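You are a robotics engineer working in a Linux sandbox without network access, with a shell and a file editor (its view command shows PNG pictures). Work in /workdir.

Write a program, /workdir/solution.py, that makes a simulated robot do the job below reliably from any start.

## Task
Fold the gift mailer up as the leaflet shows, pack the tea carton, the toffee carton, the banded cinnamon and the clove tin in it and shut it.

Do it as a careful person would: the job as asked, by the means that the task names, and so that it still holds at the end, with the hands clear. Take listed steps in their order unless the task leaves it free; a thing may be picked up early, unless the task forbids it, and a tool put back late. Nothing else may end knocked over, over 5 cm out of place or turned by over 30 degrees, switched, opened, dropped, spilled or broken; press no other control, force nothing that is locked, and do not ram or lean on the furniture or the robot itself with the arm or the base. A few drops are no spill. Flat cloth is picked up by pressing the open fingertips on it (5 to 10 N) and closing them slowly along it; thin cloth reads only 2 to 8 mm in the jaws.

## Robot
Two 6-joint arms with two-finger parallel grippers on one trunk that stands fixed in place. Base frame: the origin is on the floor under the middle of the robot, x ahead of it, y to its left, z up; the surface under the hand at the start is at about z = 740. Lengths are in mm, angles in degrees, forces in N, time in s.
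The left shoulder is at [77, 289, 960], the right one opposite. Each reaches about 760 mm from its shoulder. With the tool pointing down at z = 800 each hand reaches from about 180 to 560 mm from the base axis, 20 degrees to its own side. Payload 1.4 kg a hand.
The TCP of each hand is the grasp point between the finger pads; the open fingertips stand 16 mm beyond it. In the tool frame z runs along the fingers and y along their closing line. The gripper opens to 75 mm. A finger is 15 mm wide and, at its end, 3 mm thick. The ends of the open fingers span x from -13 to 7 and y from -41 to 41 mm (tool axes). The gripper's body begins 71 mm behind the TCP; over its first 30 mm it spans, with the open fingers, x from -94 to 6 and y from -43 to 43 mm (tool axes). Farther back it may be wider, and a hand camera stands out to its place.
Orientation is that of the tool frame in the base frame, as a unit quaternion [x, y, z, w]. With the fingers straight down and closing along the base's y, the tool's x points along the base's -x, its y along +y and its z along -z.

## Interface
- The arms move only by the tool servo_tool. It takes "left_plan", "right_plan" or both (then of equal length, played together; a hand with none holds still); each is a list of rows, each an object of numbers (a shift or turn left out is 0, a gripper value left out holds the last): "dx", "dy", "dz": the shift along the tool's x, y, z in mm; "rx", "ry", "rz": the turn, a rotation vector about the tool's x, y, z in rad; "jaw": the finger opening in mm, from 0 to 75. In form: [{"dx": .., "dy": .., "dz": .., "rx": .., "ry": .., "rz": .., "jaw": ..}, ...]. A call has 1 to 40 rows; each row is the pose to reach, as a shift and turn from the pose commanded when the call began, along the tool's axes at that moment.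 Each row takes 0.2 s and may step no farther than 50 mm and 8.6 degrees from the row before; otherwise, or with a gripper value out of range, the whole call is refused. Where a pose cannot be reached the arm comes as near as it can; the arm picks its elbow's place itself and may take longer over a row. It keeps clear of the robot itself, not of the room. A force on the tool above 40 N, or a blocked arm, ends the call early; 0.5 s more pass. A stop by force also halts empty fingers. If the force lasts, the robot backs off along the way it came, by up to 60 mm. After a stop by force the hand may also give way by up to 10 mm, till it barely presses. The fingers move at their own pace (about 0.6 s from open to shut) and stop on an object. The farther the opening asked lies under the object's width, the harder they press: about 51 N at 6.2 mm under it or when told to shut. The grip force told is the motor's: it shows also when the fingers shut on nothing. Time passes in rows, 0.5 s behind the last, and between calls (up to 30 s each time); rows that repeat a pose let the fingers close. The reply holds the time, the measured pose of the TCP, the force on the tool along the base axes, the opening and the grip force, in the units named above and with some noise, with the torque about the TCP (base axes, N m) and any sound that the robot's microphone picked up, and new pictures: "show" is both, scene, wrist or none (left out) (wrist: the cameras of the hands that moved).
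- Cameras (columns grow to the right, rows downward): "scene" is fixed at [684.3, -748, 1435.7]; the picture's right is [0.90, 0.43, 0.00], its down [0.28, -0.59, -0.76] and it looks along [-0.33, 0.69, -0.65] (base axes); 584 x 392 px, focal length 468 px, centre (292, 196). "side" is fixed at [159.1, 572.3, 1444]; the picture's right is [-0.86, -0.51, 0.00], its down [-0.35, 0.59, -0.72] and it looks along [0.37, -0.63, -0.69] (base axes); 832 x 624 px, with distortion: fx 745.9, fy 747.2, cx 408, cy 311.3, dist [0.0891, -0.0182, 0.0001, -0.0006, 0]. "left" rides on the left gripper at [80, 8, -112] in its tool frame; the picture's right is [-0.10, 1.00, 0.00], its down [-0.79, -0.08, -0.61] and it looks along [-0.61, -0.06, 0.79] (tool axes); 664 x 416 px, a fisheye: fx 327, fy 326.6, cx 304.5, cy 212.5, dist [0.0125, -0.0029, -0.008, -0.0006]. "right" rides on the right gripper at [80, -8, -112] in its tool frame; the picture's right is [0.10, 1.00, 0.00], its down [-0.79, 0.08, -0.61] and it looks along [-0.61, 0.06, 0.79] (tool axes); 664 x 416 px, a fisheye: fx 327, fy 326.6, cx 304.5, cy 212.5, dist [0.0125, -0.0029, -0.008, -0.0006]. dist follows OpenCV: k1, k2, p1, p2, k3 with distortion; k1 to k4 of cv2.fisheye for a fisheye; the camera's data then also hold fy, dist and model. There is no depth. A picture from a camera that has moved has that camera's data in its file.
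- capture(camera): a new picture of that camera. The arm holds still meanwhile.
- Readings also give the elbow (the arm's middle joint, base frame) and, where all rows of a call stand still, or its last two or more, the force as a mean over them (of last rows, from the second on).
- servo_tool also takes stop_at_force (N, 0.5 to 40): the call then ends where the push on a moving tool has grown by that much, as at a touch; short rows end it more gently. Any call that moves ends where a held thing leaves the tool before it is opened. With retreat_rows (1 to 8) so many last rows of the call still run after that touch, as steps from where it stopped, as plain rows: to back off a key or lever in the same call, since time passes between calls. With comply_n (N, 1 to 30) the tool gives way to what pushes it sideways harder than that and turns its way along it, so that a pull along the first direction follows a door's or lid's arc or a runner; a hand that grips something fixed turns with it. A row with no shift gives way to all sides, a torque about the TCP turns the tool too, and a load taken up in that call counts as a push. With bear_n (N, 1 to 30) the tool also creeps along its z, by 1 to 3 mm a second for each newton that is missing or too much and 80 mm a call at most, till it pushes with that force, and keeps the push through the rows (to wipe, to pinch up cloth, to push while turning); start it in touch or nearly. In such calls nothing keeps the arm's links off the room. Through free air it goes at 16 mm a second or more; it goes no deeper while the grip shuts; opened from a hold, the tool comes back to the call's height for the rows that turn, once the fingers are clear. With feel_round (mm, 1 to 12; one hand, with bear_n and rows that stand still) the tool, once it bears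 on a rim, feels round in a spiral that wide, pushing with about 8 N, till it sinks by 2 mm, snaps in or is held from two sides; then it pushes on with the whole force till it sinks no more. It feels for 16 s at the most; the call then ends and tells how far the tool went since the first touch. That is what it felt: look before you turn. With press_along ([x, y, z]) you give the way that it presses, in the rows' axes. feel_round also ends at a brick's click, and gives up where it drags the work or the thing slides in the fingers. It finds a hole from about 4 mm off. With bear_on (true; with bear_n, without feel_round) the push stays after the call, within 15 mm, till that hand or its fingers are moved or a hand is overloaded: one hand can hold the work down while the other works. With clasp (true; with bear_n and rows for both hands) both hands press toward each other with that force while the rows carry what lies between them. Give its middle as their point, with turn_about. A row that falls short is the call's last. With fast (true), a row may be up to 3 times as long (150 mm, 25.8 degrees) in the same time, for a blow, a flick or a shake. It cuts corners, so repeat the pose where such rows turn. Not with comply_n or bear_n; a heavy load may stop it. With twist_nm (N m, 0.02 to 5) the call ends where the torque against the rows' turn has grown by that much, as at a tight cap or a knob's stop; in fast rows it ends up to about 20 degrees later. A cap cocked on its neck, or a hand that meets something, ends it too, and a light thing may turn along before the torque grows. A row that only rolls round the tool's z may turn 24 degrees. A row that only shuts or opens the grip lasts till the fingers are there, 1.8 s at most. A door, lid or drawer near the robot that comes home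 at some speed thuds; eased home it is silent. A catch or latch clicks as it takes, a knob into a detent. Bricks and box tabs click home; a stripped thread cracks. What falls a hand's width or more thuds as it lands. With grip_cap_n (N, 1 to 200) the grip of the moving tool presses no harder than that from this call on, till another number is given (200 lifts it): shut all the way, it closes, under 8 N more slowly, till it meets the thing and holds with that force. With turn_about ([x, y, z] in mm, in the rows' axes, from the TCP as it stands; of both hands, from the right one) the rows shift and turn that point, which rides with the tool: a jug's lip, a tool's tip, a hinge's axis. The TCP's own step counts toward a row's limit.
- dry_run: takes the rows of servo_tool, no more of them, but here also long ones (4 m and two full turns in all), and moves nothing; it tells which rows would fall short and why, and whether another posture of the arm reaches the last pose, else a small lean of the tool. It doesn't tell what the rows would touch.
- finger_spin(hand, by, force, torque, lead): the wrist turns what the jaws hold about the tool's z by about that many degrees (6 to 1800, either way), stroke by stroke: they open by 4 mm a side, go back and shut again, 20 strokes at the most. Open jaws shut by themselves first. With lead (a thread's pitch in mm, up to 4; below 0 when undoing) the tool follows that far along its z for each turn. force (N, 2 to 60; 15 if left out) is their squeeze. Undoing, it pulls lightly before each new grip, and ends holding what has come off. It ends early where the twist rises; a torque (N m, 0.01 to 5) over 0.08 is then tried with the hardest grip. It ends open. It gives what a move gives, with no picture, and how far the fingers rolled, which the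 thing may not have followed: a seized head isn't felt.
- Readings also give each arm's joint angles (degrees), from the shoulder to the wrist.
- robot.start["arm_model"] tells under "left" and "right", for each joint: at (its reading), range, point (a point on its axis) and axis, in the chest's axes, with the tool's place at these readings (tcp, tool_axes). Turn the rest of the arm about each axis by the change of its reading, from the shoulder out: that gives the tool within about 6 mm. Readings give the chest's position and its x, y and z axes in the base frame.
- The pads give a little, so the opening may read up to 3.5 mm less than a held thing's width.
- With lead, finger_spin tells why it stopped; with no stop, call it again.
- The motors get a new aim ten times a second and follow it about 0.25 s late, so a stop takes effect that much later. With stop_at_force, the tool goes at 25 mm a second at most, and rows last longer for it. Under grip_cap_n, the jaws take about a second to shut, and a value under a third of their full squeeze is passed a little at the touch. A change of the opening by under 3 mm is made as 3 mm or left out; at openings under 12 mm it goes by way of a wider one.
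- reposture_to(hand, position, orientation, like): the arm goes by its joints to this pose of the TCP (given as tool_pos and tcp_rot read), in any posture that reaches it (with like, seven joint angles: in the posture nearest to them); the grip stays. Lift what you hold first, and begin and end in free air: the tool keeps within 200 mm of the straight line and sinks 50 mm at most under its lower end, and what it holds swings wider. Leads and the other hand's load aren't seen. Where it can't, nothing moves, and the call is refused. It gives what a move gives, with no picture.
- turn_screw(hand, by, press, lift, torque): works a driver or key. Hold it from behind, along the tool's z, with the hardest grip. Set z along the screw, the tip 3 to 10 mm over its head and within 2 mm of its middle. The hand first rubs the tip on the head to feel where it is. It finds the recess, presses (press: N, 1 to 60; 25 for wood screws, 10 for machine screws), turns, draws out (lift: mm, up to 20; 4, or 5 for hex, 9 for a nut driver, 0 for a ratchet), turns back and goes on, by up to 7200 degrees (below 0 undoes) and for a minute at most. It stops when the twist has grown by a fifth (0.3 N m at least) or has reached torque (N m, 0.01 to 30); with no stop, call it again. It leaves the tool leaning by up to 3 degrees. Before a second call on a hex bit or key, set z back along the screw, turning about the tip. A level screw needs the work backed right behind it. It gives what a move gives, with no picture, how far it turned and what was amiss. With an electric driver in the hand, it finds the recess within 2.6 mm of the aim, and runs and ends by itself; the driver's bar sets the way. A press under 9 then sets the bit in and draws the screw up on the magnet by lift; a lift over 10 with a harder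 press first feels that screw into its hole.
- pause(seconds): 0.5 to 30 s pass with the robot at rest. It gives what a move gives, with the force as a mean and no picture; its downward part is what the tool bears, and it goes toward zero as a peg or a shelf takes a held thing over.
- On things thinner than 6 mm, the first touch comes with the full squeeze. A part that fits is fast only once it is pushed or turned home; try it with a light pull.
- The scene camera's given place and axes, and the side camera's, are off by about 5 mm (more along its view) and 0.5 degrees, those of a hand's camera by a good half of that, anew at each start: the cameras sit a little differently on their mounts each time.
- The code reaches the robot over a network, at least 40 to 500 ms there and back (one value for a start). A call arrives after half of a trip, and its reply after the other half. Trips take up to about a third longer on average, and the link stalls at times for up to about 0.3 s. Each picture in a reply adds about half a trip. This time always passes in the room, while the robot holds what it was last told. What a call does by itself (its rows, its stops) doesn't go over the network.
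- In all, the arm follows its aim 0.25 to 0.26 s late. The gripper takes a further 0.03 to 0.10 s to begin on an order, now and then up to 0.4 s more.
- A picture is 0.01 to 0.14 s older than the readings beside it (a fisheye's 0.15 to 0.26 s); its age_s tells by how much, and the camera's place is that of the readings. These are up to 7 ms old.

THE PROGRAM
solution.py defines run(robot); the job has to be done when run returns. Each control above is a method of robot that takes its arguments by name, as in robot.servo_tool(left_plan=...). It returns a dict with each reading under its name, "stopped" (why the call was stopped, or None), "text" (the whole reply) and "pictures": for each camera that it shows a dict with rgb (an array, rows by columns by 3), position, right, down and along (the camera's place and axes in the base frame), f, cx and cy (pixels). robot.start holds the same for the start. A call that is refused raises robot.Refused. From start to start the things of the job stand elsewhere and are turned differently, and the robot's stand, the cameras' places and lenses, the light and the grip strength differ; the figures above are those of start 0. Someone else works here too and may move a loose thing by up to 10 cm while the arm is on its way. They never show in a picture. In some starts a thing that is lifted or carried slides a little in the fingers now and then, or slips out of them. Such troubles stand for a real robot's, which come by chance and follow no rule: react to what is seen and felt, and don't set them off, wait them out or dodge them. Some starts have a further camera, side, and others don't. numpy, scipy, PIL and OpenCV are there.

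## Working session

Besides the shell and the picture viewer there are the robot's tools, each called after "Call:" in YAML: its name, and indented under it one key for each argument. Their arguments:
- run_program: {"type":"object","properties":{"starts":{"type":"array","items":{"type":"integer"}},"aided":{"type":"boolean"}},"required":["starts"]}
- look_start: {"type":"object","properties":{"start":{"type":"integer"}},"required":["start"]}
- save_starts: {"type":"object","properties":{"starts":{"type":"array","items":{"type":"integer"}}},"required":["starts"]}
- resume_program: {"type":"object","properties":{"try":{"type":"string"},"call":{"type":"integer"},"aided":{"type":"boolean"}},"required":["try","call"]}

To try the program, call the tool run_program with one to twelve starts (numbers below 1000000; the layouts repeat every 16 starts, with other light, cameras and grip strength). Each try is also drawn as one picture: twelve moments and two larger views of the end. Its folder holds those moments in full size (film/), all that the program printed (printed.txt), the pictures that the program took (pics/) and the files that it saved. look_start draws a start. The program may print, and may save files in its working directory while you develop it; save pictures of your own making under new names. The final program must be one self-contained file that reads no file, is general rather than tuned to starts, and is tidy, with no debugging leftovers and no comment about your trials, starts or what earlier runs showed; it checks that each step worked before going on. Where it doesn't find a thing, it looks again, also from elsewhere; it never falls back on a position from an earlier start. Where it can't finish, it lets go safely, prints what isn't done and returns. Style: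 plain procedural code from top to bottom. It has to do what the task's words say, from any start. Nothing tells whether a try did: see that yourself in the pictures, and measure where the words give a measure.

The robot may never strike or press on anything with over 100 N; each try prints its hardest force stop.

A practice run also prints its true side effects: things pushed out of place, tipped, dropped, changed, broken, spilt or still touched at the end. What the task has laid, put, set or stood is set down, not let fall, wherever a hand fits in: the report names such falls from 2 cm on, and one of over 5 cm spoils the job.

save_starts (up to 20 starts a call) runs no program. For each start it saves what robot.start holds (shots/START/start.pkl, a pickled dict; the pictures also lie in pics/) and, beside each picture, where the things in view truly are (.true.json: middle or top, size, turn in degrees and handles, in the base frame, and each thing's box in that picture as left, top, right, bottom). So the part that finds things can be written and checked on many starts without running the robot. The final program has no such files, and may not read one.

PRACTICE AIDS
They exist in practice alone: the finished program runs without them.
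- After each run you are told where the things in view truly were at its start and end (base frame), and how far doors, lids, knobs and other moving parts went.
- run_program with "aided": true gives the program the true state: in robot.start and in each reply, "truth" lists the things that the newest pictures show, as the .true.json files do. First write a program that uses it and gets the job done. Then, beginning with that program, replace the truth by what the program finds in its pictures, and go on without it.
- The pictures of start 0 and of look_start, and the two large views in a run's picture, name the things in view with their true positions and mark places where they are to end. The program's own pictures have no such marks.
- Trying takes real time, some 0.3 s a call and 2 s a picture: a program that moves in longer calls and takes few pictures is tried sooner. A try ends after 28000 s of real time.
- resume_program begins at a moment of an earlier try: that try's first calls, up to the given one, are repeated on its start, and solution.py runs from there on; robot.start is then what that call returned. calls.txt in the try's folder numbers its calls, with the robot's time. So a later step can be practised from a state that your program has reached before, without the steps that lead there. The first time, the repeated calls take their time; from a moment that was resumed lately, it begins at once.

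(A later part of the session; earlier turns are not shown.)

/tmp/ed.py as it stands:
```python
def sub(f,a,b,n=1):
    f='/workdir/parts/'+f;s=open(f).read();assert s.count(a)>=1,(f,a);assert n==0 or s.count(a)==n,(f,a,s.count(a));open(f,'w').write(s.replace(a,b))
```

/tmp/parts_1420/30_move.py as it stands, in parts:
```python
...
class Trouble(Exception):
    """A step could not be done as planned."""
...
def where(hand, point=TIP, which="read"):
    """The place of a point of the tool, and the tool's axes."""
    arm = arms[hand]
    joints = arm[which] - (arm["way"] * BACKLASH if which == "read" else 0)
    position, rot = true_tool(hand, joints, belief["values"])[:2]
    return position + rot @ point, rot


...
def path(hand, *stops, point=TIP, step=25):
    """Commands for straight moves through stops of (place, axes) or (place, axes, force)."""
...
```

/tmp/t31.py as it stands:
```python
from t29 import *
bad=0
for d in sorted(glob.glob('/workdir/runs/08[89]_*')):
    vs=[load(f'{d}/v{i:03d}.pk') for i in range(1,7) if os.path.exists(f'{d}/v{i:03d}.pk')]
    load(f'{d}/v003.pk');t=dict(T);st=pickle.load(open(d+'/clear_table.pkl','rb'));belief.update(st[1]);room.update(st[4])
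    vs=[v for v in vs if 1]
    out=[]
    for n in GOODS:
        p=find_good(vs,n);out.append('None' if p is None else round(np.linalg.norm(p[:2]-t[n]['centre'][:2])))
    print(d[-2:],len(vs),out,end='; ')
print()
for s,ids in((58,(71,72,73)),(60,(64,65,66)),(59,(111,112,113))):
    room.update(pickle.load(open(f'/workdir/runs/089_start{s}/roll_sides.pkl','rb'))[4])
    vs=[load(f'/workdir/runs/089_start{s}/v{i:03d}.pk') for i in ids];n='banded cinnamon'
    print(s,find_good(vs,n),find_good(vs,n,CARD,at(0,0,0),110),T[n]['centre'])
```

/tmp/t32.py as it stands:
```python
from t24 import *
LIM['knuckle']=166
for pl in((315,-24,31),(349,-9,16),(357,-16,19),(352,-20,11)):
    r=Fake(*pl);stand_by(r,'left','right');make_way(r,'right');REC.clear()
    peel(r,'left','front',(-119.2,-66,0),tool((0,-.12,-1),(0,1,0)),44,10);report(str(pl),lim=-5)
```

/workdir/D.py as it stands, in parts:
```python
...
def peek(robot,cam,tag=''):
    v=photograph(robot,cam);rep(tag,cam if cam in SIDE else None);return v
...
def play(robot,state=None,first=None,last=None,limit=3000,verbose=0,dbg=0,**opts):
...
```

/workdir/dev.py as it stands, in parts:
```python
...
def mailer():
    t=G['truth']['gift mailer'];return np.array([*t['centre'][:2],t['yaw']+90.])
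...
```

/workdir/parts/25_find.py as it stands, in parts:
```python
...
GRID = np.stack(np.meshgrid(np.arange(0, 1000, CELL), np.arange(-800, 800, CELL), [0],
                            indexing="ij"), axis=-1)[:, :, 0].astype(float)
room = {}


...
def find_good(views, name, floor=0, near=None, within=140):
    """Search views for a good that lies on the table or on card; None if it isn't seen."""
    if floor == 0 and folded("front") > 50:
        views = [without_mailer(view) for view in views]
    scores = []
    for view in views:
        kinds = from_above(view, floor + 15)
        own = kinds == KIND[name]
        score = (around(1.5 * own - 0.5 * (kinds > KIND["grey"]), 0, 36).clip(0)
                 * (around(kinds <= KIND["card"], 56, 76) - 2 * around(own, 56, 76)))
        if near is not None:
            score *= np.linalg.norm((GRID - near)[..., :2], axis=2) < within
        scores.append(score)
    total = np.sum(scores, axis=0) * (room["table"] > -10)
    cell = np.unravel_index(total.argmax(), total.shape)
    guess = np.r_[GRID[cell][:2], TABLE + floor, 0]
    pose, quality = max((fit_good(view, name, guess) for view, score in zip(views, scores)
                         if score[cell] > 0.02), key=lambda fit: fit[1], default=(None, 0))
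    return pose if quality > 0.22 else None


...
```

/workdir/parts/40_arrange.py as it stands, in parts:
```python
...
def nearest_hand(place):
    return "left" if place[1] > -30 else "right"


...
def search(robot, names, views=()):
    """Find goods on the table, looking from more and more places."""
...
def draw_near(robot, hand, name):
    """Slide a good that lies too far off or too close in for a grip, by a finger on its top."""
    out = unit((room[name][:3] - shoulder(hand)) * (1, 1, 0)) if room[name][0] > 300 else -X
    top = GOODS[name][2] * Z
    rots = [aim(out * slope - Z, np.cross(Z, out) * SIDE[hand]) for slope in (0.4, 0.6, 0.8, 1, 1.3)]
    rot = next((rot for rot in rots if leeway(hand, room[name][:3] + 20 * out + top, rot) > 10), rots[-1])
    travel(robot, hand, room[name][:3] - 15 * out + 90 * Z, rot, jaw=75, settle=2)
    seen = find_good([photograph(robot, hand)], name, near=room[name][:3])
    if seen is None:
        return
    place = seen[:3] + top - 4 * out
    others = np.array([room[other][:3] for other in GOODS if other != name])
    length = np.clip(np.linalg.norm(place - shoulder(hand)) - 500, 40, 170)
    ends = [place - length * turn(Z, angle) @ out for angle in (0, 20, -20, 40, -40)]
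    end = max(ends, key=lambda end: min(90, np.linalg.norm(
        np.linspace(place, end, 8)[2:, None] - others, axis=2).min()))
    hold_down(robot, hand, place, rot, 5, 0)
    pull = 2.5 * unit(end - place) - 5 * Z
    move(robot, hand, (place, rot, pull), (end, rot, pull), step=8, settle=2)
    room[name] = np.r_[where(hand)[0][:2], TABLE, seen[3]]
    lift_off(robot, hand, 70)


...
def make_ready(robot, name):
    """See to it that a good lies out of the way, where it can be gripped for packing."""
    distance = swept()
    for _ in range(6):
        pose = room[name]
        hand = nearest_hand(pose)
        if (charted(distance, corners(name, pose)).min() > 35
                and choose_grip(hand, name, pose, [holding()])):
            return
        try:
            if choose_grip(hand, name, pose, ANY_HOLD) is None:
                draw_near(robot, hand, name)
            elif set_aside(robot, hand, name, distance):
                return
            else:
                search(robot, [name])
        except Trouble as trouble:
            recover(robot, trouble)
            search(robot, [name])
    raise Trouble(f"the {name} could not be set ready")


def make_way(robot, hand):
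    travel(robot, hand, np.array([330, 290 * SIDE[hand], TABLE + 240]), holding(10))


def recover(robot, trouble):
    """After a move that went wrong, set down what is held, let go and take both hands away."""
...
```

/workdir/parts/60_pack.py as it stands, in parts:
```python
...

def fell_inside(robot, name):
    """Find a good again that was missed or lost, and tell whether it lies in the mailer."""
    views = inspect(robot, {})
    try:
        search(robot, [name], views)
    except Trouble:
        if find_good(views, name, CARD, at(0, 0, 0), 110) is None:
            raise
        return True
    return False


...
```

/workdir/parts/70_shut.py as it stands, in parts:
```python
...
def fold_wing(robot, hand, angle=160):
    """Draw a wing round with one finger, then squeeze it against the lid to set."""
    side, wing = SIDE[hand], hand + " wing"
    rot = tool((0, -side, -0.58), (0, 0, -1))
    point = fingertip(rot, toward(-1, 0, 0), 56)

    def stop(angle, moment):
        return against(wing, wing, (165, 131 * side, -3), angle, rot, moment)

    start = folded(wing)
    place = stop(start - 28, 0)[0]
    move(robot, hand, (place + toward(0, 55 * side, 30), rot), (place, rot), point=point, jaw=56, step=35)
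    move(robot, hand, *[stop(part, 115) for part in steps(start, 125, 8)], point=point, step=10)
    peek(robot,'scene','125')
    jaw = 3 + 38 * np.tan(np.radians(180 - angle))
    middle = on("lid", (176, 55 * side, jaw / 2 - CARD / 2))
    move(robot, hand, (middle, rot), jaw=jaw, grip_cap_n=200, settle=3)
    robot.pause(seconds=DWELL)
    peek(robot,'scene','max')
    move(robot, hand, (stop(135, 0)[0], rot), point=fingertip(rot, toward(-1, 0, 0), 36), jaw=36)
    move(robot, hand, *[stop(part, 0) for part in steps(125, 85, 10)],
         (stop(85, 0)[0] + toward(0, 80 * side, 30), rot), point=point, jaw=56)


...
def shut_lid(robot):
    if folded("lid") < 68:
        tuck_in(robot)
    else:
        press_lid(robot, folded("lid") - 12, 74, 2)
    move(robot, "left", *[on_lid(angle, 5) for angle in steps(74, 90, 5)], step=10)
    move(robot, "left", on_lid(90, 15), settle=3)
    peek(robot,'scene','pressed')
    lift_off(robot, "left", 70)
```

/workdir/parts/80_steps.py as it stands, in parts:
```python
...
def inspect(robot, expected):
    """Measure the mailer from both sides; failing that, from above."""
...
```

```bash
cd /workdir && PYTHONPATH=/tmp python - <<'E'
from ed import sub
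sub('60_pack.py','''def fell_inside(robot, name):
    """Find a good again that was missed or lost, and tell whether it lies in the mailer."""
    views = inspect(robot, {})
    try:
        search(robot, [name], views)
    except Trouble:
        if find_good(views, name, CARD, at(0, 0, 0), 110) is None:
            raise
        return True
    return False
''','''def fell_inside(views, name, lost_at):
    """Whether a good that left the fingers over the mailer is seen in it, and not beside it."""
    middle = at(0, 0, 0)
    return (np.linalg.norm((lost_at - middle)[:2]) < 130
            and find_good(views, name, 0, middle, 300) is None
            and find_good(views, name, CARD, middle, 110) is not None)
''')
sub('80_steps.py','''                recover(robot, trouble)
                if fell_inside(robot, name):
                    break
''','''                lost_at = where(nearest_hand(room[name]))[0]
                recover(robot, trouble)
                views = inspect(robot, {})
                if fell_inside(views, name, lost_at):
                    break
                search(robot, [name], views)
''')
sub('25_find.py','''(room["table"] > -10)''','''(room["table"] > 8) * (np.abs(GRID[..., 1]) < 690)''')
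sub('40_arrange.py','[330, 290 * SIDE[hand], TABLE + 240]','[320, 350 * SIDE[hand], TABLE + 240]')
E
cd /tmp; sed -i 's/print(s,find_good(vs,n),/print(s,find_good(vs,n),find_good(vs,n,0,at(0,0,0),300),/' t31.py; python t31.py; python t32.py
```

```text
32 6 [3, 3, 3, 3]; 34 6 [2, 1, 1, 2]; 37 6 [4, 2, 4, 4]; 40 6 [6, 5, 7, 6]; 41 6 [6, 6, 5, 4]; 42 6 [5, 6, 7, 7]; 44 6 [2, 2, 2, 3]; 47 6 [3, 4, 2, 3]; 49 6 [8, 6, 6, 5]; 51 6 [6, 4, 3, 3]; 54 6 [2, 2, 4, 2]; 56 6 [6, 7, 3, 2]; 57 6 [4, 5, 5, 4]; 58 6 [7, 6, 6, 5]; 59 6 [5, 4, 5, 5]; 60 6 [6, 2, 5, 5]; 61 6 [4, 5, 2, 2]; 62 6 [5, 3, 6, 6]; 
58 [ 359.  -384.   740.   -10.8] None [374.   60.  742.8  91.8] [363.0, -382.0, 749.0]
60 None None [410.  -76.  742.8  16.2] [404.0, -64.0, 752.0]
59 [796. 708. 740.   0.] None [391.   97.  742.8  27. ] [390.0, -60.0, 752.0]
(315, -24, 31) l n=75 room 27(J4) apart 61
(349, -9, 16) l n=78 room 4(J4) apart 88
(357, -16, 19) l n=77 room 8(J4) apart 77
(352, -20, 11) l n=78 room 4(J4) apart 83
```

```bash
cd /workdir && PYTHONPATH=/tmp python - <<'E'
from ed import sub
sub('25_find.py','''(room["table"] > 8) * (np.abs(GRID[..., 1]) < 690)''','''(room["table"] > 8) * IN_RANGE''')
sub('25_find.py','''room = {}
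''','''IN_RANGE = (np.hypot(GRID[..., 0] - 60, np.abs(GRID[..., 1]) - 300) < 770) & (np.abs(GRID[..., 1]) < 690)
room = {}
''')
sub('70_shut.py','''    peek(robot,'scene','pressed')
''','''    robot.pause(seconds=DWELL)
    peek(robot,'scene','pressed')
''')
sub('40_arrange.py','''    if seen is None:
        return
    place = seen[:3] + top''','''    if seen is None:
        raise Trouble(f"the {name} is not where it was")
    place = seen[:3] + top''')
E
cat > solution.py <<'E'
import sys;sys.path.insert(0,'/workdir')
from D import *
def after(robot):
    peek(robot,'scene','after0');robot.pause(seconds=30);peek(robot,'scene','after30')
STEPS.append(after)
def run(robot):
    play(robot,limit=4500)
E
cd /tmp/x_start32 && python -c "
import sys;sys.path.insert(0,'/workdir');import solution"; cd /workdir; python build.py /tmp/b.py && python -m pyflakes /tmp/b.py 2>&1 | head
```

```text
1893 lines; long: [224, 445, 535, 578, 791, 801, 1030, 1031, 1062, 1063, 1201, 1212, 1333, 1342, 1392, 1542, 1614, 1633, 1661, 1666, 1823, 1891]
python3.13: No module named pyflakes
```

Call:
run_program:
  starts: [57,56,61,62,58,60,53,55,63]
  aided: true

```text
start 57: the program ran to its end; ended at 1350 s after 573 calls; force stops 1, the hardest at 40 N; side effects: none; picture: runs/090_start57/film.png
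truly, at the start (base frame, mm): gift mailer middle [247.0, -82.0, 741.0], turned -94.0 degrees; tea carton middle [313.0, 345.0, 750.0], turned 81.0 degrees; gift mailer inside top [251.0, -82.0, 743.0], turned -94.0 degrees; toffee carton middle [308.0, 219.0, 749.0], turned 25.0 degrees; banded cinnamon middle [482.0, -303.0, 749.0], turned -121.0 degrees; clove tin middle [382.0, -392.0, 749.0], turned -144.0 degrees; gift mailer left back ear middle [342.0, 36.0, 741.0], turned to 0.0 degrees (shut 90.0, open 0.0); gift mailer left wall top middle [259.0, 88.0, 741.0], turned to 0.0 degrees (shut 90.0, open 0.0); gift mailer left inner wall middle [262.0, 122.0, 741.0], turned to 0.0 degrees (shut 90.0, open 0.0); gift mailer left outer wall middle [257.0, 53.0, 741.0], turned to -0.0 degrees (shut 90.0, open 0.0); gift mailer left lid wing middle [430.0, 20.0, 741.0], turned to 0.0 degrees (shut 90.0, open 0.0); gift mailer left front ear middle [170.0, 49.0, 741.0], turned to -0.0 degrees (shut 90.0, open 0.0); gift mailer back wall middle [335.0, -88.0, 741.0], turned to -0.0 degrees (shut 90.0, open 0.0); gift mailer lid middle [421.0, -95.0, 741.0], turned to -0.0 degrees (shut 90.0, open 0.0); gift mailer front wall middle [159.0, -75.0, 741.0], turned to 0.0 degrees (shut 90.0, open 0.0); gift mailer tuck flap middle [503.0, -101.0, 741.0], turned to -0.0 degrees (shut 90.0, open 0.0)
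truly, at the end (base frame, mm): gift mailer middle [383.0, 3.0, 741.0], turned -90.0 degrees; tea carton middle [381.0, -4.0, 753.0], turned -1.0 degrees; toffee carton middle [384.0, 55.0, 752.0], turned 0.0 degrees; banded cinnamon middle [391.0, -61.0, 752.0], turned -178.0 degrees; clove tin middle [396.0, -4.0, 772.0], turned -64.0 degrees; gift mailer left wall top middle [382.0, 103.0, 804.0], turned to 92.7 degrees (shut 90.0, open 0.0); gift mailer right wall top middle [384.0, -98.0, 805.0], turned to 84.3 degrees (shut 90.0, open 0.0); gift mailer left outer wall middle [382.0, 106.0, 773.0], turned to 89.6 degrees (shut 90.0, open 0.0); gift mailer left lid wing middle [382.0, 93.0, 781.0], turned to 94.7 degrees (shut 90.0, open 0.0); gift mailer left front ear middle [350.0, 103.0, 772.0], turned to 89.5 degrees (shut 90.0, open 0.0); gift mailer left inner wall middle [382.0, 99.0, 773.0], turned to 86.7 degrees (shut 90.0, open 0.0); gift mailer right outer wall middle [384.0, -101.0, 773.0], turned to 89.6 degrees (shut 90.0, open 0.0); gift mailer right lid wing middle [384.0, -88.0, 781.0], turned to 93.4 degrees (shut 90.0, open 0.0); gift mailer right front ear middle [352.0, -98.0, 772.0], turned to 89.5 degrees (shut 90.0, open 0.0); gift mailer right inner wall middle [384.0, -94.0, 774.0], turned to 95.0 degrees (shut 90.0, open 0.0); gift mailer right back ear middle [415.0, -97.0, 771.0], turned to 89.5 degrees (shut 90.0, open 0.0)
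truly, parts that move: gift mailer left back ear turns from 90 (shut) to 0 (open) degrees: 0 at the start, -18.7 to 149.6 on the way, 89.5 at the end; gift mailer left wall top turns from 90 (shut) to 0 (open) degrees: 0 at the start, -5.5 to 99 on the way, 92.7 at the end; gift mailer left inner wall turns from 90 (shut) to 0 (open) degrees: 0 at the start, -0.2 to 105.2 on the way, 86.7 at the end; gift mailer left outer wall turns from 90 (shut) to 0 (open) degrees: -0 at the start, -0.6 to 90.5 on the way, 89.6 at the end; gift mailer left lid wing turns from 90 (shut) to 0 (open) degrees: 0 at the start, 0 to 158.9 on the way, 94.7 at the end; gift mailer left front ear turns from 90 (shut) to 0 (open) degrees: -0 at the start, -10 to 155.8 on the way, 89.5 at the end; gift mailer back wall turns from 90 (shut) to 0 (open) degrees: -0 at the start, -0.1 to 150.8 on the way, 90.9 at the end; gift mailer lid turns from 90 (shut) to 0 (open) degrees: -0 at the start, -1.5 to 91.5 on the way, 89.6 at the end

start 56: the program ran to its end; ended at 1109 s after 451 calls; force stops 1, the hardest at 40 N; side effects: none; picture: runs/090_start56/film.png
truly, at the start (base frame, mm): gift mailer middle [328.0, -11.0, 741.0], turned -110.0 degrees; tea carton middle [238.0, 322.0, 750.0], turned 132.0 degrees; gift mailer inside top [331.0, -12.0, 743.0], turned -110.0 degrees; toffee carton middle [463.0, 426.0, 749.0], turned 165.0 degrees; banded cinnamon middle [317.0, -309.0, 749.0], turned 25.0 degrees; clove tin middle [328.0, -389.0, 749.0], turned -161.0 degrees; gift mailer left wall top middle [385.0, 149.0, 741.0], turned to 0.0 degrees (shut 90.0, open 0.0); gift mailer left inner wall middle [397.0, 181.0, 741.0], turned to 0.0 degrees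 (shut 90.0, open 0.0); gift mailer left outer wall middle [374.0, 116.0, 741.0], turned to -0.0 degrees (shut 90.0, open 0.0); gift mailer left front ear middle [289.0, 136.0, 741.0], turned to -0.0 degrees (shut 90.0, open 0.0); gift mailer right outer wall middle [282.0, -138.0, 741.0], turned to -0.0 degrees (shut 90.0, open 0.0); gift mailer right back ear middle [367.0, -158.0, 741.0], turned to 0.0 degrees (shut 90.0, open 0.0); gift mailer left back ear middle [452.0, 77.0, 741.0], turned to 0.0 degrees (shut 90.0, open 0.0); gift mailer right wall top middle [270.0, -171.0, 741.0], turned to 0.0 degrees (shut 90.0, open 0.0); gift mailer back wall middle [411.0, -41.0, 741.0], turned to -0.0 degrees (shut 90.0, open 0.0); gift mailer right front ear middle [204.0, -99.0, 741.0], turned to -0.0 degrees (shut 90.0, open 0.0)
truly, at the end (base frame, mm): gift mailer middle [442.0, -49.0, 741.0], turned -99.0 degrees; tea carton middle [360.0, 478.0, 750.0], turned 180.0 degrees; gift mailer inside top [446.0, -49.0, 743.0], turned -99.0 degrees; toffee carton middle [463.0, 426.0, 749.0], turned 165.0 degrees; banded cinnamon middle [449.0, -379.0, 749.0], turned -1.0 degrees; clove tin middle [328.0, -389.0, 749.0], turned -161.0 degrees; gift mailer right lid wing middle [481.0, -172.0, 860.0], turned to 0.0 degrees (shut 90.0, open 0.0); gift mailer right wall top middle [425.0, -147.0, 805.0], turned to 88.2 degrees (shut 90.0, open 0.0); gift mailer left inner wall middle [461.0, 67.0, 815.0], turned to 64.0 degrees (shut 90.0, open 0.0); gift mailer left wall top middle [465.0, 92.0, 795.0], turned to 31.5 degrees (shut 90.0, open 0.0); gift mailer left lid wing middle [518.0, 56.0, 860.0], turned to -0.2 degrees (shut 90.0, open 0.0); gift mailer right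 outer wall middle [425.0, -151.0, 773.0], turned to 89.6 degrees (shut 90.0, open 0.0); gift mailer right front ear middle [394.0, -142.0, 772.0], turned to 89.5 degrees (shut 90.0, open 0.0); gift mailer right inner wall middle [426.0, -144.0, 774.0], turned to 91.1 degrees (shut 90.0, open 0.0); gift mailer tuck flap middle [501.0, -58.0, 942.0], turned to -0.1 degrees (shut 90.0, open 0.0); gift mailer right back ear middle [457.0, -152.0, 772.0], turned to 89.5 degrees (shut 90.0, open 0.0)
truly, parts that move: gift mailer left wall top turns from 90 (shut) to 0 (open) degrees: 0 at the start, -5.4 to 98 on the way, 31.5 at the end; gift mailer left inner wall turns from 90 (shut) to 0 (open) degrees: 0 at the start, -0.1 to 110.6 on the way, 64 at the end; gift mailer left outer wall turns from 90 (shut) to 0 (open) degrees: -0 at the start, -1.1 to 90.6 on the way, 57.7 at the end; gift mailer left front ear turns from 90 (shut) to 0 (open) degrees: -0 at the start, -11.6 to 155.5 on the way, 92.8 at the end; gift mailer right outer wall turns from 90 (shut) to 0 (open) degrees: -0 at the start, -0.1 to 90.4 on the way, 89.6 at the end; gift mailer right back ear turns from 90 (shut) to 0 (open) degrees: 0 at the start, -44.9 to 146.3 on the way, 89.5 at the end; gift mailer left back ear turns from 90 (shut) to 0 (open) degrees: 0 at the start, -22.1 to 150.4 on the way, 89.7 at the end; gift mailer right wall top turns from 90 (shut) to 0 (open) degrees: 0 at the start, -0.5 to 98 on the way, 88.2 at the end
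trouble: a move ended early (stopped in row 5 (left hand): the arm was blocked; the commanded pose is now the measured one)

start 61: the program ran to its end; ended at 1300 s after 578 calls; force stops 0; side effects: none; picture: runs/090_start61/film.png
truly, at the start (base frame, mm): gift mailer middle [307.0, -25.0, 741.0], turned -60.0 degrees; tea carton middle [235.0, 311.0, 750.0], turned -104.0 degrees; gift mailer inside top [310.0, -23.0, 743.0], turned -60.0 degrees; toffee carton middle [422.0, 292.0, 749.0], turned -119.0 degrees; banded cinnamon middle [360.0, -445.0, 749.0], turned 122.0 degrees; clove tin middle [253.0, -290.0, 749.0], turned -156.0 degrees; gift mailer left outer wall middle [238.0, 91.0, 741.0], turned to -0.0 degrees (shut 90.0, open 0.0); gift mailer left wall top middle [221.0, 122.0, 741.0], turned to 0.0 degrees (shut 90.0, open 0.0); gift mailer left back ear middle [318.0, 127.0, 741.0], turned to 0.0 degrees (shut 90.0, open 0.0); gift mailer left front ear middle [169.0, 39.0, 741.0], turned to -0.0 degrees (shut 90.0, open 0.0); gift mailer right front ear middle [296.0, -176.0, 741.0], turned to -0.0 degrees (shut 90.0, open 0.0); gift mailer left inner wall middle [203.0, 151.0, 741.0], turned to 0.0 degrees (shut 90.0, open 0.0); gift mailer back wall middle [383.0, 20.0, 741.0], turned to -0.0 degrees (shut 90.0, open 0.0); gift mailer right outer wall middle [375.0, -141.0, 741.0], turned to -0.0 degrees (shut 90.0, open 0.0); gift mailer front wall middle [231.0, -69.0, 741.0], turned to 0.0 degrees (shut 90.0, open 0.0); gift mailer right wall top middle [393.0, -171.0, 741.0], turned to 0.0 degrees (shut 90.0, open 0.0)
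truly, at the end (base frame, mm): gift mailer middle [393.0, 0.0, 741.0], turned -92.0 degrees; tea carton middle [395.0, -6.0, 753.0], turned 178.0 degrees; gift mailer inside top [397.0, 0.0, 743.0], turned -92.0 degrees; toffee carton middle [396.0, 55.0, 752.0], turned 178.0 degrees; banded cinnamon middle [388.0, -62.0, 752.0], turned 179.0 degrees; clove tin middle [402.0, -5.0, 772.0], turned -176.0 degrees; gift mailer right wall top middle [389.0, -100.0, 805.0], turned to 83.9 degrees (shut 90.0, open 0.0); gift mailer left wall top middle [396.0, 100.0, 805.0], turned to 89.7 degrees (shut 90.0, open 0.0); gift mailer right outer wall middle [389.0, -103.0, 773.0], turned to 89.6 degrees (shut 90.0, open 0.0); gift mailer right lid wing middle [390.0, -90.0, 782.0], turned to 94.0 degrees (shut 90.0, open 0.0); gift mailer left lid wing middle [395.0, 90.0, 782.0], turned to 94.6 degrees (shut 90.0, open 0.0); gift mailer left outer wall middle [396.0, 104.0, 773.0], turned to 89.6 degrees (shut 90.0, open 0.0); gift mailer left front ear middle [364.0, 101.0, 772.0], turned to 89.5 degrees (shut 90.0, open 0.0); gift mailer right front ear middle [358.0, -99.0, 772.0], turned to 89.5 degrees (shut 90.0, open 0.0); gift mailer right inner wall middle [389.0, -96.0, 774.0], turned to 95.4 degrees (shut 90.0, open 0.0); gift mailer left inner wall middle [396.0, 96.0, 774.0], turned to 89.6 degrees (shut 90.0, open 0.0)
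truly, parts that move: gift mailer left outer wall turns from 90 (shut) to 0 (open) degrees: -0 at the start, -0.2 to 90.5 on the way, 89.6 at the end; gift mailer left wall top turns from 90 (shut) to 0 (open) degrees: 0 at the start, -5.4 to 98.8 on the way, 89.7 at the end; gift mailer left back ear turns from 90 (shut) to 0 (open) degrees: 0 at the start, -22.4 to 151.6 on the way, 89.5 at the end; gift mailer left front ear turns from 90 (shut) to 0 (open) degrees: -0 at the start, -10.8 to 155.5 on the way, 89.5 at the end; gift mailer right front ear turns from 90 (shut) to 0 (open) degrees: -0 at the start, -10.8 to 155.8 on the way, 89.5 at the end; gift mailer left inner wall turns from 90 (shut) to 0 (open) degrees: 0 at the start, -0.2 to 108 on the way, 89.6 at the end; gift mailer back wall turns from 90 (shut) to 0 (open) degrees: -0 at the start, -0.2 to 153 on the way, 91.2 at the end; gift mailer right outer wall turns from 90 (shut) to 0 (open) degrees: -0 at the start, -0.2 to 90.5 on the way, 89.6 at the end
trouble: the right fingers missed the card

start 62: the program ran to its end; ended at 1186 s after 517 calls; force stops 0; side effects: none; picture: runs/090_start62/film.png
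truly, at the start (base frame, mm): gift mailer middle [425.0, -103.0, 741.0], turned -110.0 degrees; tea carton middle [629.0, 51.0, 750.0], turned -93.0 degrees; gift mailer inside top [429.0, -105.0, 743.0], turned -110.0 degrees; toffee carton middle [483.0, 215.0, 749.0], turned 141.0 degrees; banded cinnamon middle [445.0, -424.0, 749.0], turned -157.0 degrees; clove tin middle [619.0, -329.0, 749.0], turned 170.0 degrees; gift mailer left front ear middle [386.0, 44.0, 741.0], turned to -0.0 degrees (shut 90.0, open 0.0); gift mailer right front ear middle [301.0, -191.0, 741.0], turned to -0.0 degrees (shut 90.0, open 0.0); gift mailer right wall top middle [366.0, -263.0, 741.0], turned to 0.0 degrees (shut 90.0, open 0.0); gift mailer right inner wall middle [355.0, -295.0, 741.0], turned to 0.0 degrees (shut 90.0, open 0.0); gift mailer front wall middle [342.0, -73.0, 741.0], turned to 0.0 degrees (shut 90.0, open 0.0); gift mailer right outer wall middle [378.0, -230.0, 741.0], turned to -0.0 degrees (shut 90.0, open 0.0); gift mailer left outer wall middle [471.0, 24.0, 741.0], turned to -0.0 degrees (shut 90.0, open 0.0); gift mailer right back ear middle [463.0, -250.0, 741.0], turned to 0.0 degrees (shut 90.0, open 0.0); gift mailer left wall top middle [483.0, 56.0, 741.0], turned to 0.0 degrees (shut 90.0, open 0.0); gift mailer left inner wall middle [495.0, 89.0, 741.0], turned to 0.0 degrees (shut 90.0, open 0.0)
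truly, at the end (base frame, mm): gift mailer middle [396.0, 2.0, 741.0], turned -93.0 degrees; tea carton middle [403.0, -4.0, 753.0], turned -4.0 degrees; toffee carton middle [407.0, 55.0, 752.0], turned 175.0 degrees; banded cinnamon middle [394.0, -62.0, 752.0], turned 177.0 degrees; clove tin middle [412.0, -8.0, 772.0], turned -135.0 degrees; gift mailer right wall top middle [391.0, -98.0, 805.0], turned to 85.5 degrees (shut 90.0, open 0.0); gift mailer left wall top middle [402.0, 102.0, 805.0], turned to 90.0 degrees (shut 90.0, open 0.0); gift mailer right outer wall middle [390.0, -102.0, 773.0], turned to 89.6 degrees (shut 90.0, open 0.0); gift mailer right lid wing middle [391.0, -89.0, 781.0], turned to 92.9 degrees (shut 90.0, open 0.0); gift mailer right front ear middle [359.0, -97.0, 772.0], turned to 89.5 degrees (shut 90.0, open 0.0); gift mailer right inner wall middle [391.0, -95.0, 774.0], turned to 93.8 degrees (shut 90.0, open 0.0); gift mailer left lid wing middle [402.0, 92.0, 782.0], turned to 92.5 degrees (shut 90.0, open 0.0); gift mailer left outer wall middle [403.0, 105.0, 773.0], turned to 89.6 degrees (shut 90.0, open 0.0); gift mailer left inner wall middle [402.0, 98.0, 774.0], turned to 89.3 degrees (shut 90.0, open 0.0); gift mailer right back ear middle [421.0, -100.0, 771.0], turned to 89.5 degrees (shut 90.0, open 0.0); gift mailer left back ear middle [433.0, 100.0, 771.0], turned to 89.5 degrees (shut 90.0, open 0.0)
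truly, parts that move: gift mailer left front ear turns from 90 (shut) to 0 (open) degrees: -0 at the start, -13.2 to 155.7 on the way, 89.5 at the end; gift mailer right front ear turns from 90 (shut) to 0 (open) degrees: -0 at the start, -13.2 to 155.7 on the way, 89.5 at the end; gift mailer right wall top turns from 90 (shut) to 0 (open) degrees: 0 at the start, 0 to 97.5 on the way, 85.5 at the end; gift mailer right inner wall turns from 90 (shut) to 0 (open) degrees: 0 at the start, 0 to 109.8 on the way, 93.8 at the end; gift mailer front wall turns from 90 (shut) to 0 (open) degrees: 0 at the start, 0 to 141.3 on the way, 89.4 at the end; gift mailer right outer wall turns from 90 (shut) to 0 (open) degrees: -0 at the start, -0.2 to 90.4 on the way, 89.6 at the end; gift mailer left outer wall turns from 90 (shut) to 0 (open) degrees: -0 at the start, -0.2 to 90.4 on the way, 89.6 at the end; gift mailer right back ear turns from 90 (shut) to 0 (open) degrees: 0 at the start, -33.2 to 146.6 on the way, 89.5 at the end

start 58: the program ran to its end; ended at 1424 s after 580 calls; force stops 1, the hardest at 40 N; side effects: none; picture: runs/090_start58/film.png
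truly, at the start (base frame, mm): gift mailer middle [492.0, -68.0, 741.0], turned 83.0 degrees; tea carton middle [439.0, 275.0, 750.0], turned -55.0 degrees; gift mailer inside top [489.0, -68.0, 743.0], turned 83.0 degrees; toffee carton middle [566.0, 339.0, 749.0], turned 73.0 degrees; banded cinnamon middle [360.0, -338.0, 749.0], turned 104.0 degrees; clove tin middle [532.0, -465.0, 749.0], turned -7.0 degrees; gift mailer right lid wing middle [334.0, 68.0, 741.0], turned to 0.0 degrees (shut 90.0, open 0.0); gift mailer left lid wing middle [304.0, -160.0, 741.0], turned to 0.0 degrees (shut 90.0, open 0.0); gift mailer left back ear middle [391.0, -181.0, 741.0], turned to 0.0 degrees (shut 90.0, open 0.0); gift mailer right back ear middle [422.0, 67.0, 741.0], turned to 0.0 degrees (shut 90.0, open 0.0); gift mailer left wall top middle [471.0, -237.0, 741.0], turned to 0.0 degrees (shut 90.0, open 0.0); gift mailer lid middle [319.0, -46.0, 741.0], turned to -0.0 degrees (shut 90.0, open 0.0); gift mailer left inner wall middle [467.0, -271.0, 741.0], turned to 0.0 degrees (shut 90.0, open 0.0); gift mailer left outer wall middle [475.0, -202.0, 741.0], turned to -0.0 degrees (shut 90.0, open 0.0); gift mailer tuck flap middle [237.0, -36.0, 741.0], turned to -0.0 degrees (shut 90.0, open 0.0); gift mailer back wall middle [405.0, -57.0, 741.0], turned to -0.0 degrees (shut 90.0, open 0.0)
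truly, at the end (base frame, mm): gift mailer middle [383.0, 1.0, 741.0], turned -86.0 degrees; tea carton middle [391.0, -3.0, 753.0], turned 4.0 degrees; gift mailer inside top [387.0, 1.0, 743.0], turned -86.0 degrees; toffee carton middle [388.0, 55.0, 752.0], turned 4.0 degrees; banded cinnamon middle [389.0, -58.0, 752.0], turned -175.0 degrees; clove tin middle [396.0, -2.0, 772.0], turned 34.0 degrees; gift mailer left wall top middle [375.0, 101.0, 805.0], turned to 85.7 degrees (shut 90.0, open 0.0); gift mailer right wall top middle [390.0, -99.0, 805.0], turned to 89.2 degrees (shut 90.0, open 0.0); gift mailer left outer wall middle [375.0, 104.0, 773.0], turned to 89.6 degrees (shut 90.0, open 0.0); gift mailer left lid wing middle [377.0, 91.0, 779.0], turned to 94.0 degrees (shut 90.0, open 0.0); gift mailer left inner wall middle [376.0, 97.0, 774.0], turned to 93.6 degrees (shut 90.0, open 0.0); gift mailer left front ear middle [344.0, 98.0, 772.0], turned to 89.5 degrees (shut 90.0, open 0.0); gift mailer right front ear middle [358.0, -101.0, 772.0], turned to 89.5 degrees (shut 90.0, open 0.0); gift mailer left back ear middle [406.0, 103.0, 771.0], turned to 89.5 degrees (shut 90.0, open 0.0); gift mailer right outer wall middle [390.0, -102.0, 773.0], turned to 89.6 degrees (shut 90.0, open 0.0); gift mailer right lid wing middle [390.0, -90.0, 779.0], turned to 90.7 degrees (shut 90.0, open 0.0)
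truly, parts that move: gift mailer right lid wing turns from 90 (shut) to 0 (open) degrees: 0 at the start, 0 to 159.6 on the way, 90.7 at the end; gift mailer left lid wing turns from 90 (shut) to 0 (open) degrees: 0 at the start, 0 to 157.8 on the way, 94 at the end; gift mailer left back ear turns from 90 (shut) to 0 (open) degrees: 0 at the start, -15.9 to 144.4 on the way, 89.5 at the end; gift mailer right back ear turns from 90 (shut) to 0 (open) degrees: 0 at the start, -33.2 to 148.8 on the way, 89.5 at the end; gift mailer left wall top turns from 90 (shut) to 0 (open) degrees: 0 at the start, -5.4 to 98.3 on the way, 85.7 at the end; gift mailer lid turns from 90 (shut) to 0 (open) degrees: -0 at the start, -1.3 to 91.5 on the way, 91.5 at the end; gift mailer left inner wall turns from 90 (shut) to 0 (open) degrees: 0 at the start, -0.1 to 108.4 on the way, 93.6 at the end; gift mailer left outer wall turns from 90 (shut) to 0 (open) degrees: -0 at the start, -0.2 to 90.5 on the way, 89.6 at the end
trouble: the fingers slipped off the front wall

start 60: the program ran to its end; ended at 1668 s after 599 calls; force stops 3, the hardest at 40 N; side effects: none; picture: runs/090_start60/film.png
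truly, at the start (base frame, mm): gift mailer middle [465.0, 66.0, 741.0], turned -108.0 degrees; tea carton middle [321.0, 214.0, 750.0], turned 174.0 degrees; gift mailer inside top [469.0, 65.0, 743.0], turned -108.0 degrees; toffee carton middle [457.0, 351.0, 749.0], turned -58.0 degrees; banded cinnamon middle [714.0, -328.0, 749.0], turned 122.0 degrees; clove tin middle [404.0, -321.0, 749.0], turned -129.0 degrees; gift mailer front wall middle [382.0, 93.0, 741.0], turned to 0.0 degrees (shut 90.0, open 0.0); gift mailer right front ear middle [345.0, -26.0, 741.0], turned to -0.0 degrees (shut 90.0, open 0.0); gift mailer right inner wall middle [403.0, -128.0, 741.0], turned to 0.0 degrees (shut 90.0, open 0.0); gift mailer right wall top middle [414.0, -95.0, 741.0], turned to 0.0 degrees (shut 90.0, open 0.0); gift mailer right outer wall middle [424.0, -62.0, 741.0], turned to -0.0 degrees (shut 90.0, open 0.0); gift mailer left front ear middle [421.0, 212.0, 741.0], turned to -0.0 degrees (shut 90.0, open 0.0); gift mailer right back ear middle [510.0, -79.0, 741.0], turned to 0.0 degrees (shut 90.0, open 0.0); gift mailer left outer wall middle [506.0, 195.0, 741.0], turned to -0.0 degrees (shut 90.0, open 0.0); gift mailer left wall top middle [517.0, 228.0, 741.0], turned to 0.0 degrees (shut 90.0, open 0.0); gift mailer left inner wall middle [527.0, 261.0, 741.0], turned to 0.0 degrees (shut 90.0, open 0.0)
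truly, at the end (base frame, mm): gift mailer middle [392.0, 0.0, 741.0], turned -90.0 degrees; tea carton middle [398.0, -7.0, 753.0], turned 180.0 degrees; gift mailer inside top [396.0, 0.0, 743.0], turned -90.0 degrees; toffee carton middle [395.0, 54.0, 752.0], turned 1.0 degrees; banded cinnamon middle [393.0, -62.0, 752.0], turned -179.0 degrees; clove tin middle [409.0, -5.0, 772.0], turned 136.0 degrees; gift mailer left wall top middle [391.0, 100.0, 804.0], turned to 92.7 degrees (shut 90.0, open 0.0); gift mailer right wall top middle [392.0, -100.0, 805.0], turned to 80.7 degrees (shut 90.0, open 0.0); gift mailer left lid wing middle [391.0, 90.0, 782.0], turned to 93.9 degrees (shut 90.0, open 0.0); gift mailer left outer wall middle [391.0, 104.0, 773.0], turned to 89.6 degrees (shut 90.0, open 0.0); gift mailer left front ear middle [359.0, 100.0, 772.0], turned to 89.5 degrees (shut 90.0, open 0.0); gift mailer right lid wing middle [392.0, -91.0, 782.0], turned to 93.3 degrees (shut 90.0, open 0.0); gift mailer right outer wall middle [392.0, -104.0, 773.0], turned to 89.6 degrees (shut 90.0, open 0.0); gift mailer right front ear middle [361.0, -100.0, 772.0], turned to 89.5 degrees (shut 90.0, open 0.0); gift mailer left inner wall middle [391.0, 96.0, 773.0], turned to 86.6 degrees (shut 90.0, open 0.0); gift mailer right inner wall middle [392.0, -96.0, 775.0], turned to 98.6 degrees (shut 90.0, open 0.0)
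truly, parts that move: gift mailer front wall turns from 90 (shut) to 0 (open) degrees: 0 at the start, 0 to 140.8 on the way, 89.3 at the end; gift mailer right front ear turns from 90 (shut) to 0 (open) degrees: -0 at the start, -12.2 to 155.7 on the way, 89.5 at the end; gift mailer right inner wall turns from 90 (shut) to 0 (open) degrees: 0 at the start, -0.1 to 136.9 on the way, 98.6 at the end; gift mailer right wall top turns from 90 (shut) to 0 (open) degrees: 0 at the start, -0.7 to 82.5 on the way, 80.7 at the end; gift mailer right outer wall turns from 90 (shut) to 0 (open) degrees: -0 at the start, -0.1 to 90.5 on the way, 89.6 at the end; gift mailer left front ear turns from 90 (shut) to 0 (open) degrees: -0 at the start, -12.2 to 155.3 on the way, 89.5 at the end; gift mailer right back ear turns from 90 (shut) to 0 (open) degrees: 0 at the start, -32.9 to 143.8 on the way, 89.5 at the end; gift mailer left outer wall turns from 90 (shut) to 0 (open) degrees: -0 at the start, -1 to 90.5 on the way, 89.6 at the end
trouble: the fingers slipped off the front wall
trouble: the fingers slipped off the right inner wall
trouble: a move ended early (stopped in row 7 (left hand): the force on the tool passed its limit at 40 N (the readings are from after the stop); the commanded pose is now the measured one)

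start 53: the program ran to its end; ended at 1289 s after 549 calls; force stops 0; side effects: none; picture: runs/090_start53/film.png
truly, at the start (base frame, mm): gift mailer middle [356.0, -14.0, 741.0], turned -59.0 degrees; tea carton middle [345.0, 368.0, 750.0], turned -62.0 degrees; gift mailer inside top [359.0, -12.0, 743.0], turned -59.0 degrees; toffee carton middle [510.0, 261.0, 749.0], turned 28.0 degrees; banded cinnamon middle [490.0, -255.0, 749.0], turned 65.0 degrees; clove tin middle [661.0, -160.0, 749.0], turned -55.0 degrees; gift mailer left back ear middle [367.0, 137.0, 741.0], turned to 0.0 degrees (shut 90.0, open 0.0); gift mailer left lid wing middle [447.0, 174.0, 741.0], turned to 0.0 degrees (shut 90.0, open 0.0); gift mailer left wall top middle [269.0, 132.0, 741.0], turned to 0.0 degrees (shut 90.0, open 0.0); gift mailer left outer wall middle [287.0, 102.0, 741.0], turned to -0.0 degrees (shut 90.0, open 0.0); gift mailer left inner wall middle [252.0, 161.0, 741.0], turned to 0.0 degrees (shut 90.0, open 0.0); gift mailer back wall middle [432.0, 31.0, 741.0], turned to -0.0 degrees (shut 90.0, open 0.0); gift mailer lid middle [506.0, 75.0, 741.0], turned to -0.0 degrees (shut 90.0, open 0.0); gift mailer left front ear middle [218.0, 49.0, 741.0], turned to -0.0 degrees (shut 90.0, open 0.0); gift mailer tuck flap middle [577.0, 117.0, 741.0], turned to -0.0 degrees (shut 90.0, open 0.0); gift mailer front wall middle [281.0, -59.0, 741.0], turned to 0.0 degrees (shut 90.0, open 0.0)
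truly, at the end (base frame, mm): gift mailer middle [399.0, -8.0, 741.0], turned -87.0 degrees; tea carton middle [405.0, -15.0, 753.0], turned 4.0 degrees; toffee carton middle [397.0, 45.0, 752.0], turned 4.0 degrees; banded cinnamon middle [408.0, -69.0, 752.0], turned 5.0 degrees; clove tin middle [415.0, -13.0, 772.0], turned -95.0 degrees; gift mailer left wall top middle [393.0, 92.0, 805.0], turned to 88.1 degrees (shut 90.0, open 0.0); gift mailer right wall top middle [405.0, -108.0, 805.0], turned to 87.0 degrees (shut 90.0, open 0.0); gift mailer left outer wall middle [392.0, 95.0, 773.0], turned to 89.6 degrees (shut 90.0, open 0.0); gift mailer right front ear middle [373.0, -110.0, 772.0], turned to 89.5 degrees (shut 90.0, open 0.0); gift mailer left front ear middle [361.0, 90.0, 772.0], turned to 89.5 degrees (shut 90.0, open 0.0); gift mailer left lid wing middle [394.0, 82.0, 779.0], turned to 94.5 degrees (shut 90.0, open 0.0); gift mailer left inner wall middle [393.0, 88.0, 774.0], turned to 91.2 degrees (shut 90.0, open 0.0); gift mailer right outer wall middle [405.0, -111.0, 773.0], turned to 89.6 degrees (shut 90.0, open 0.0); gift mailer right lid wing middle [405.0, -100.0, 779.0], turned to 89.1 degrees (shut 90.0, open 0.0); gift mailer right inner wall middle [404.0, -104.0, 774.0], turned to 92.3 degrees (shut 90.0, open 0.0); gift mailer left back ear middle [423.0, 94.0, 771.0], turned to 89.5 degrees (shut 90.0, open 0.0)
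truly, parts that move: gift mailer left back ear turns from 90 (shut) to 0 (open) degrees: 0 at the start, -16.6 to 149.2 on the way, 89.5 at the end; gift mailer left lid wing turns from 90 (shut) to 0 (open) degrees: 0 at the start, 0 to 158.4 on the way, 94.5 at the end; gift mailer left wall top turns from 90 (shut) to 0 (open) degrees: 0 at the start, -5 to 98.6 on the way, 88.1 at the end; gift mailer left outer wall turns from 90 (shut) to 0 (open) degrees: -0 at the start, -0.2 to 90.5 on the way, 89.6 at the end; gift mailer left inner wall turns from 90 (shut) to 0 (open) degrees: 0 at the start, 0 to 109.2 on the way, 91.2 at the end; gift mailer back wall turns from 90 (shut) to 0 (open) degrees: -0 at the start, -0.1 to 150 on the way, 91.2 at the end; gift mailer lid turns from 90 (shut) to 0 (open) degrees: -0 at the start, -1.8 to 91.3 on the way, 91.3 at the end; gift mailer left front ear turns from 90 (shut) to 0 (open) degrees: -0 at the start, -10.8 to 155.4 on the way, 89.5 at the end
trouble: the fingers slipped off the left inner wall

start 55: the program ran to its end; ended at 1198 s after 523 calls; force stops 0; side effects: none; picture: runs/090_start55/film.png
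truly, at the start (base frame, mm): gift mailer middle [339.0, 65.0, 741.0], turned -71.0 degrees; tea carton middle [547.0, 317.0, 750.0], turned -1.0 degrees; gift mailer inside top [343.0, 67.0, 743.0], turned -71.0 degrees; toffee carton middle [419.0, 434.0, 749.0], turned -57.0 degrees; banded cinnamon middle [393.0, -352.0, 749.0], turned -138.0 degrees; clove tin middle [589.0, -178.0, 749.0], turned 63.0 degrees; gift mailer left inner wall middle [273.0, 259.0, 741.0], turned to 0.0 degrees (shut 90.0, open 0.0); gift mailer left wall top middle [284.0, 226.0, 741.0], turned to 0.0 degrees (shut 90.0, open 0.0); gift mailer left back ear middle [381.0, 212.0, 741.0], turned to 0.0 degrees (shut 90.0, open 0.0); gift mailer right inner wall middle [405.0, -128.0, 741.0], turned to 0.0 degrees (shut 90.0, open 0.0); gift mailer left outer wall middle [295.0, 193.0, 741.0], turned to -0.0 degrees (shut 90.0, open 0.0); gift mailer left lid wing middle [467.0, 231.0, 741.0], turned to 0.0 degrees (shut 90.0, open 0.0); gift mailer right wall top middle [394.0, -95.0, 741.0], turned to 0.0 degrees (shut 90.0, open 0.0)
truly, at the end (base frame, mm): gift mailer middle [386.0, 2.0, 741.0], turned -89.0 degrees; tea carton middle [396.0, -7.0, 753.0], turned 0.0 degrees; toffee carton middle [396.0, 54.0, 752.0], turned 0.0 degrees; banded cinnamon middle [392.0, -59.0, 752.0], turned -178.0 degrees; clove tin middle [399.0, -3.0, 772.0], turned 98.0 degrees; gift mailer right wall top middle [387.0, -98.0, 805.0], turned to 85.0 degrees (shut 90.0, open 0.0); gift mailer left wall top middle [385.0, 102.0, 805.0], turned to 86.6 degrees (shut 90.0, open 0.0); gift mailer right outer wall middle [387.0, -101.0, 773.0], turned to 89.6 degrees (shut 90.0, open 0.0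); gift mailer left outer wall middle [385.0, 106.0, 773.0], turned to 89.6 degrees (shut 90.0, open 0.0); gift mailer right lid wing middle [388.0, -88.0, 779.0], turned to 93.5 degrees (shut 90.0, open 0.0); gift mailer left front ear middle [353.0, 102.0, 772.0], turned to 89.5 degrees (shut 90.0, open 0.0); gift mailer left lid wing middle [386.0, 93.0, 779.0], turned to 93.3 degrees (shut 90.0, open 0.0); gift mailer right inner wall middle [387.0, -94.0, 774.0], turned to 94.3 degrees (shut 90.0, open 0.0); gift mailer left inner wall middle [385.0, 99.0, 774.0], turned to 92.7 degrees (shut 90.0, open 0.0); gift mailer right back ear middle [418.0, -98.0, 771.0], turned to 89.5 degrees (shut 90.0, open 0.0); gift mailer left back ear middle [416.0, 103.0, 771.0], turned to 89.5 degrees (shut 90.0, open 0.0)
truly, parts that move: gift mailer left inner wall turns from 90 (shut) to 0 (open) degrees: 0 at the start, 0 to 110.3 on the way, 92.7 at the end; gift mailer left wall top turns from 90 (shut) to 0 (open) degrees: 0 at the start, -5.2 to 98.4 on the way, 86.6 at the end; gift mailer left back ear turns from 90 (shut) to 0 (open) degrees: 0 at the start, -17.5 to 145.1 on the way, 89.5 at the end; gift mailer right inner wall turns from 90 (shut) to 0 (open) degrees: 0 at the start, 0 to 109.9 on the way, 94.3 at the end; gift mailer left outer wall turns from 90 (shut) to 0 (open) degrees: -0 at the start, -0.6 to 90.4 on the way, 89.6 at the end; gift mailer left lid wing turns from 90 (shut) to 0 (open) degrees: 0 at the start, 0 to 156.6 on the way, 93.3 at the end; gift mailer right wall top turns from 90 (shut) to 0 (open) degrees: 0 at the start, -0.2 to 91.9 on the way, 85 at the end; gift mailer left front ear turns from 90 (shut) to 0 (open) degrees: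 -0 at the start, -10.2 to 155.9 on the way, 89.5 at the end

start 63: the program ran to its end; ended at 1322 s after 541 calls; force stops 0; side effects: none; picture: runs/090_start63/film.png
truly, at the start (base frame, mm): gift mailer middle [475.0, -156.0, 741.0], turned -21.0 degrees; tea carton middle [421.0, 172.0, 750.0], turned 80.0 degrees; gift mailer inside top [477.0, -152.0, 743.0], turned -21.0 degrees; toffee carton middle [297.0, 303.0, 749.0], turned 57.0 degrees; banded cinnamon middle [384.0, -386.0, 749.0], turned -40.0 degrees; clove tin middle [611.0, -399.0, 749.0], turned 102.0 degrees; gift mailer left lid wing middle [431.0, 49.0, 741.0], turned to 0.0 degrees (shut 90.0, open 0.0); gift mailer left back ear middle [390.0, -30.0, 741.0], turned to 0.0 degrees (shut 90.0, open 0.0); gift mailer left inner wall middle [285.0, -82.0, 741.0], turned to 0.0 degrees (shut 90.0, open 0.0); gift mailer left wall top middle [317.0, -95.0, 741.0], turned to 0.0 degrees (shut 90.0, open 0.0); gift mailer left outer wall middle [349.0, -107.0, 741.0], turned to -0.0 degrees (shut 90.0, open 0.0); gift mailer lid middle [538.0, 7.0, 741.0], turned to -0.0 degrees (shut 90.0, open 0.0); gift mailer back wall middle [507.0, -74.0, 741.0], turned to -0.0 degrees (shut 90.0, open 0.0); gift mailer tuck flap middle [568.0, 84.0, 741.0], turned to -0.0 degrees (shut 90.0, open 0.0); gift mailer left front ear middle [327.0, -192.0, 741.0], turned to -0.0 degrees (shut 90.0, open 0.0); gift mailer front wall middle [444.0, -238.0, 741.0], turned to 0.0 degrees (shut 90.0, open 0.0)
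truly, at the end (base frame, mm): gift mailer middle [383.0, 0.0, 741.0], turned -89.0 degrees; tea carton middle [388.0, -6.0, 753.0], turned -179.0 degrees; gift mailer inside top [387.0, 0.0, 743.0], turned -89.0 degrees; toffee carton middle [389.0, 54.0, 752.0], turned 0.0 degrees; banded cinnamon middle [382.0, -63.0, 752.0], turned 2.0 degrees; clove tin middle [398.0, -6.0, 772.0], turned 120.0 degrees; gift mailer right wall top middle [384.0, -100.0, 805.0], turned to 88.7 degrees (shut 90.0, open 0.0); gift mailer left wall top middle [382.0, 101.0, 805.0], turned to 81.9 degrees (shut 90.0, open 0.0); gift mailer right outer wall middle [384.0, -103.0, 773.0], turned to 89.6 degrees (shut 90.0, open 0.0); gift mailer right front ear middle [353.0, -100.0, 772.0], turned to 89.5 degrees (shut 90.0, open 0.0); gift mailer left outer wall middle [382.0, 104.0, 773.0], turned to 89.6 degrees (shut 90.0, open 0.0); gift mailer right lid wing middle [385.0, -92.0, 779.0], turned to 89.0 degrees (shut 90.0, open 0.0); gift mailer left front ear middle [350.0, 100.0, 772.0], turned to 89.5 degrees (shut 90.0, open 0.0); gift mailer left lid wing middle [383.0, 93.0, 779.0], turned to 89.6 degrees (shut 90.0, open 0.0); gift mailer right inner wall middle [384.0, -96.0, 774.0], turned to 90.6 degrees (shut 90.0, open 0.0); gift mailer left inner wall middle [382.0, 97.0, 774.0], turned to 97.3 degrees (shut 90.0, open 0.0)
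truly, parts that move: gift mailer left lid wing turns from 90 (shut) to 0 (open) degrees: 0 at the start, 0 to 159.3 on the way, 89.6 at the end; gift mailer left back ear turns from 90 (shut) to 0 (open) degrees: 0 at the start, -15.9 to 146.8 on the way, 89.5 at the end; gift mailer left inner wall turns from 90 (shut) to 0 (open) degrees: 0 at the start, 0 to 99.9 on the way, 97.3 at the end; gift mailer left wall top turns from 90 (shut) to 0 (open) degrees: 0 at the start, -5.5 to 98.4 on the way, 81.9 at the end; gift mailer left outer wall turns from 90 (shut) to 0 (open) degrees: -0 at the start, -0.1 to 90.4 on the way, 89.6 at the end; gift mailer lid turns from 90 (shut) to 0 (open) degrees: -0 at the start, -1.5 to 91.4 on the way, 91.2 at the end; gift mailer back wall turns from 90 (shut) to 0 (open) degrees: -0 at the start, -0.1 to 149.5 on the way, 91 at the end; gift mailer tuck flap turns from 90 (shut) to 0 (open) degrees: -0 at the start, -1.3 to 135.3 on the way, 88.4 at the end
```

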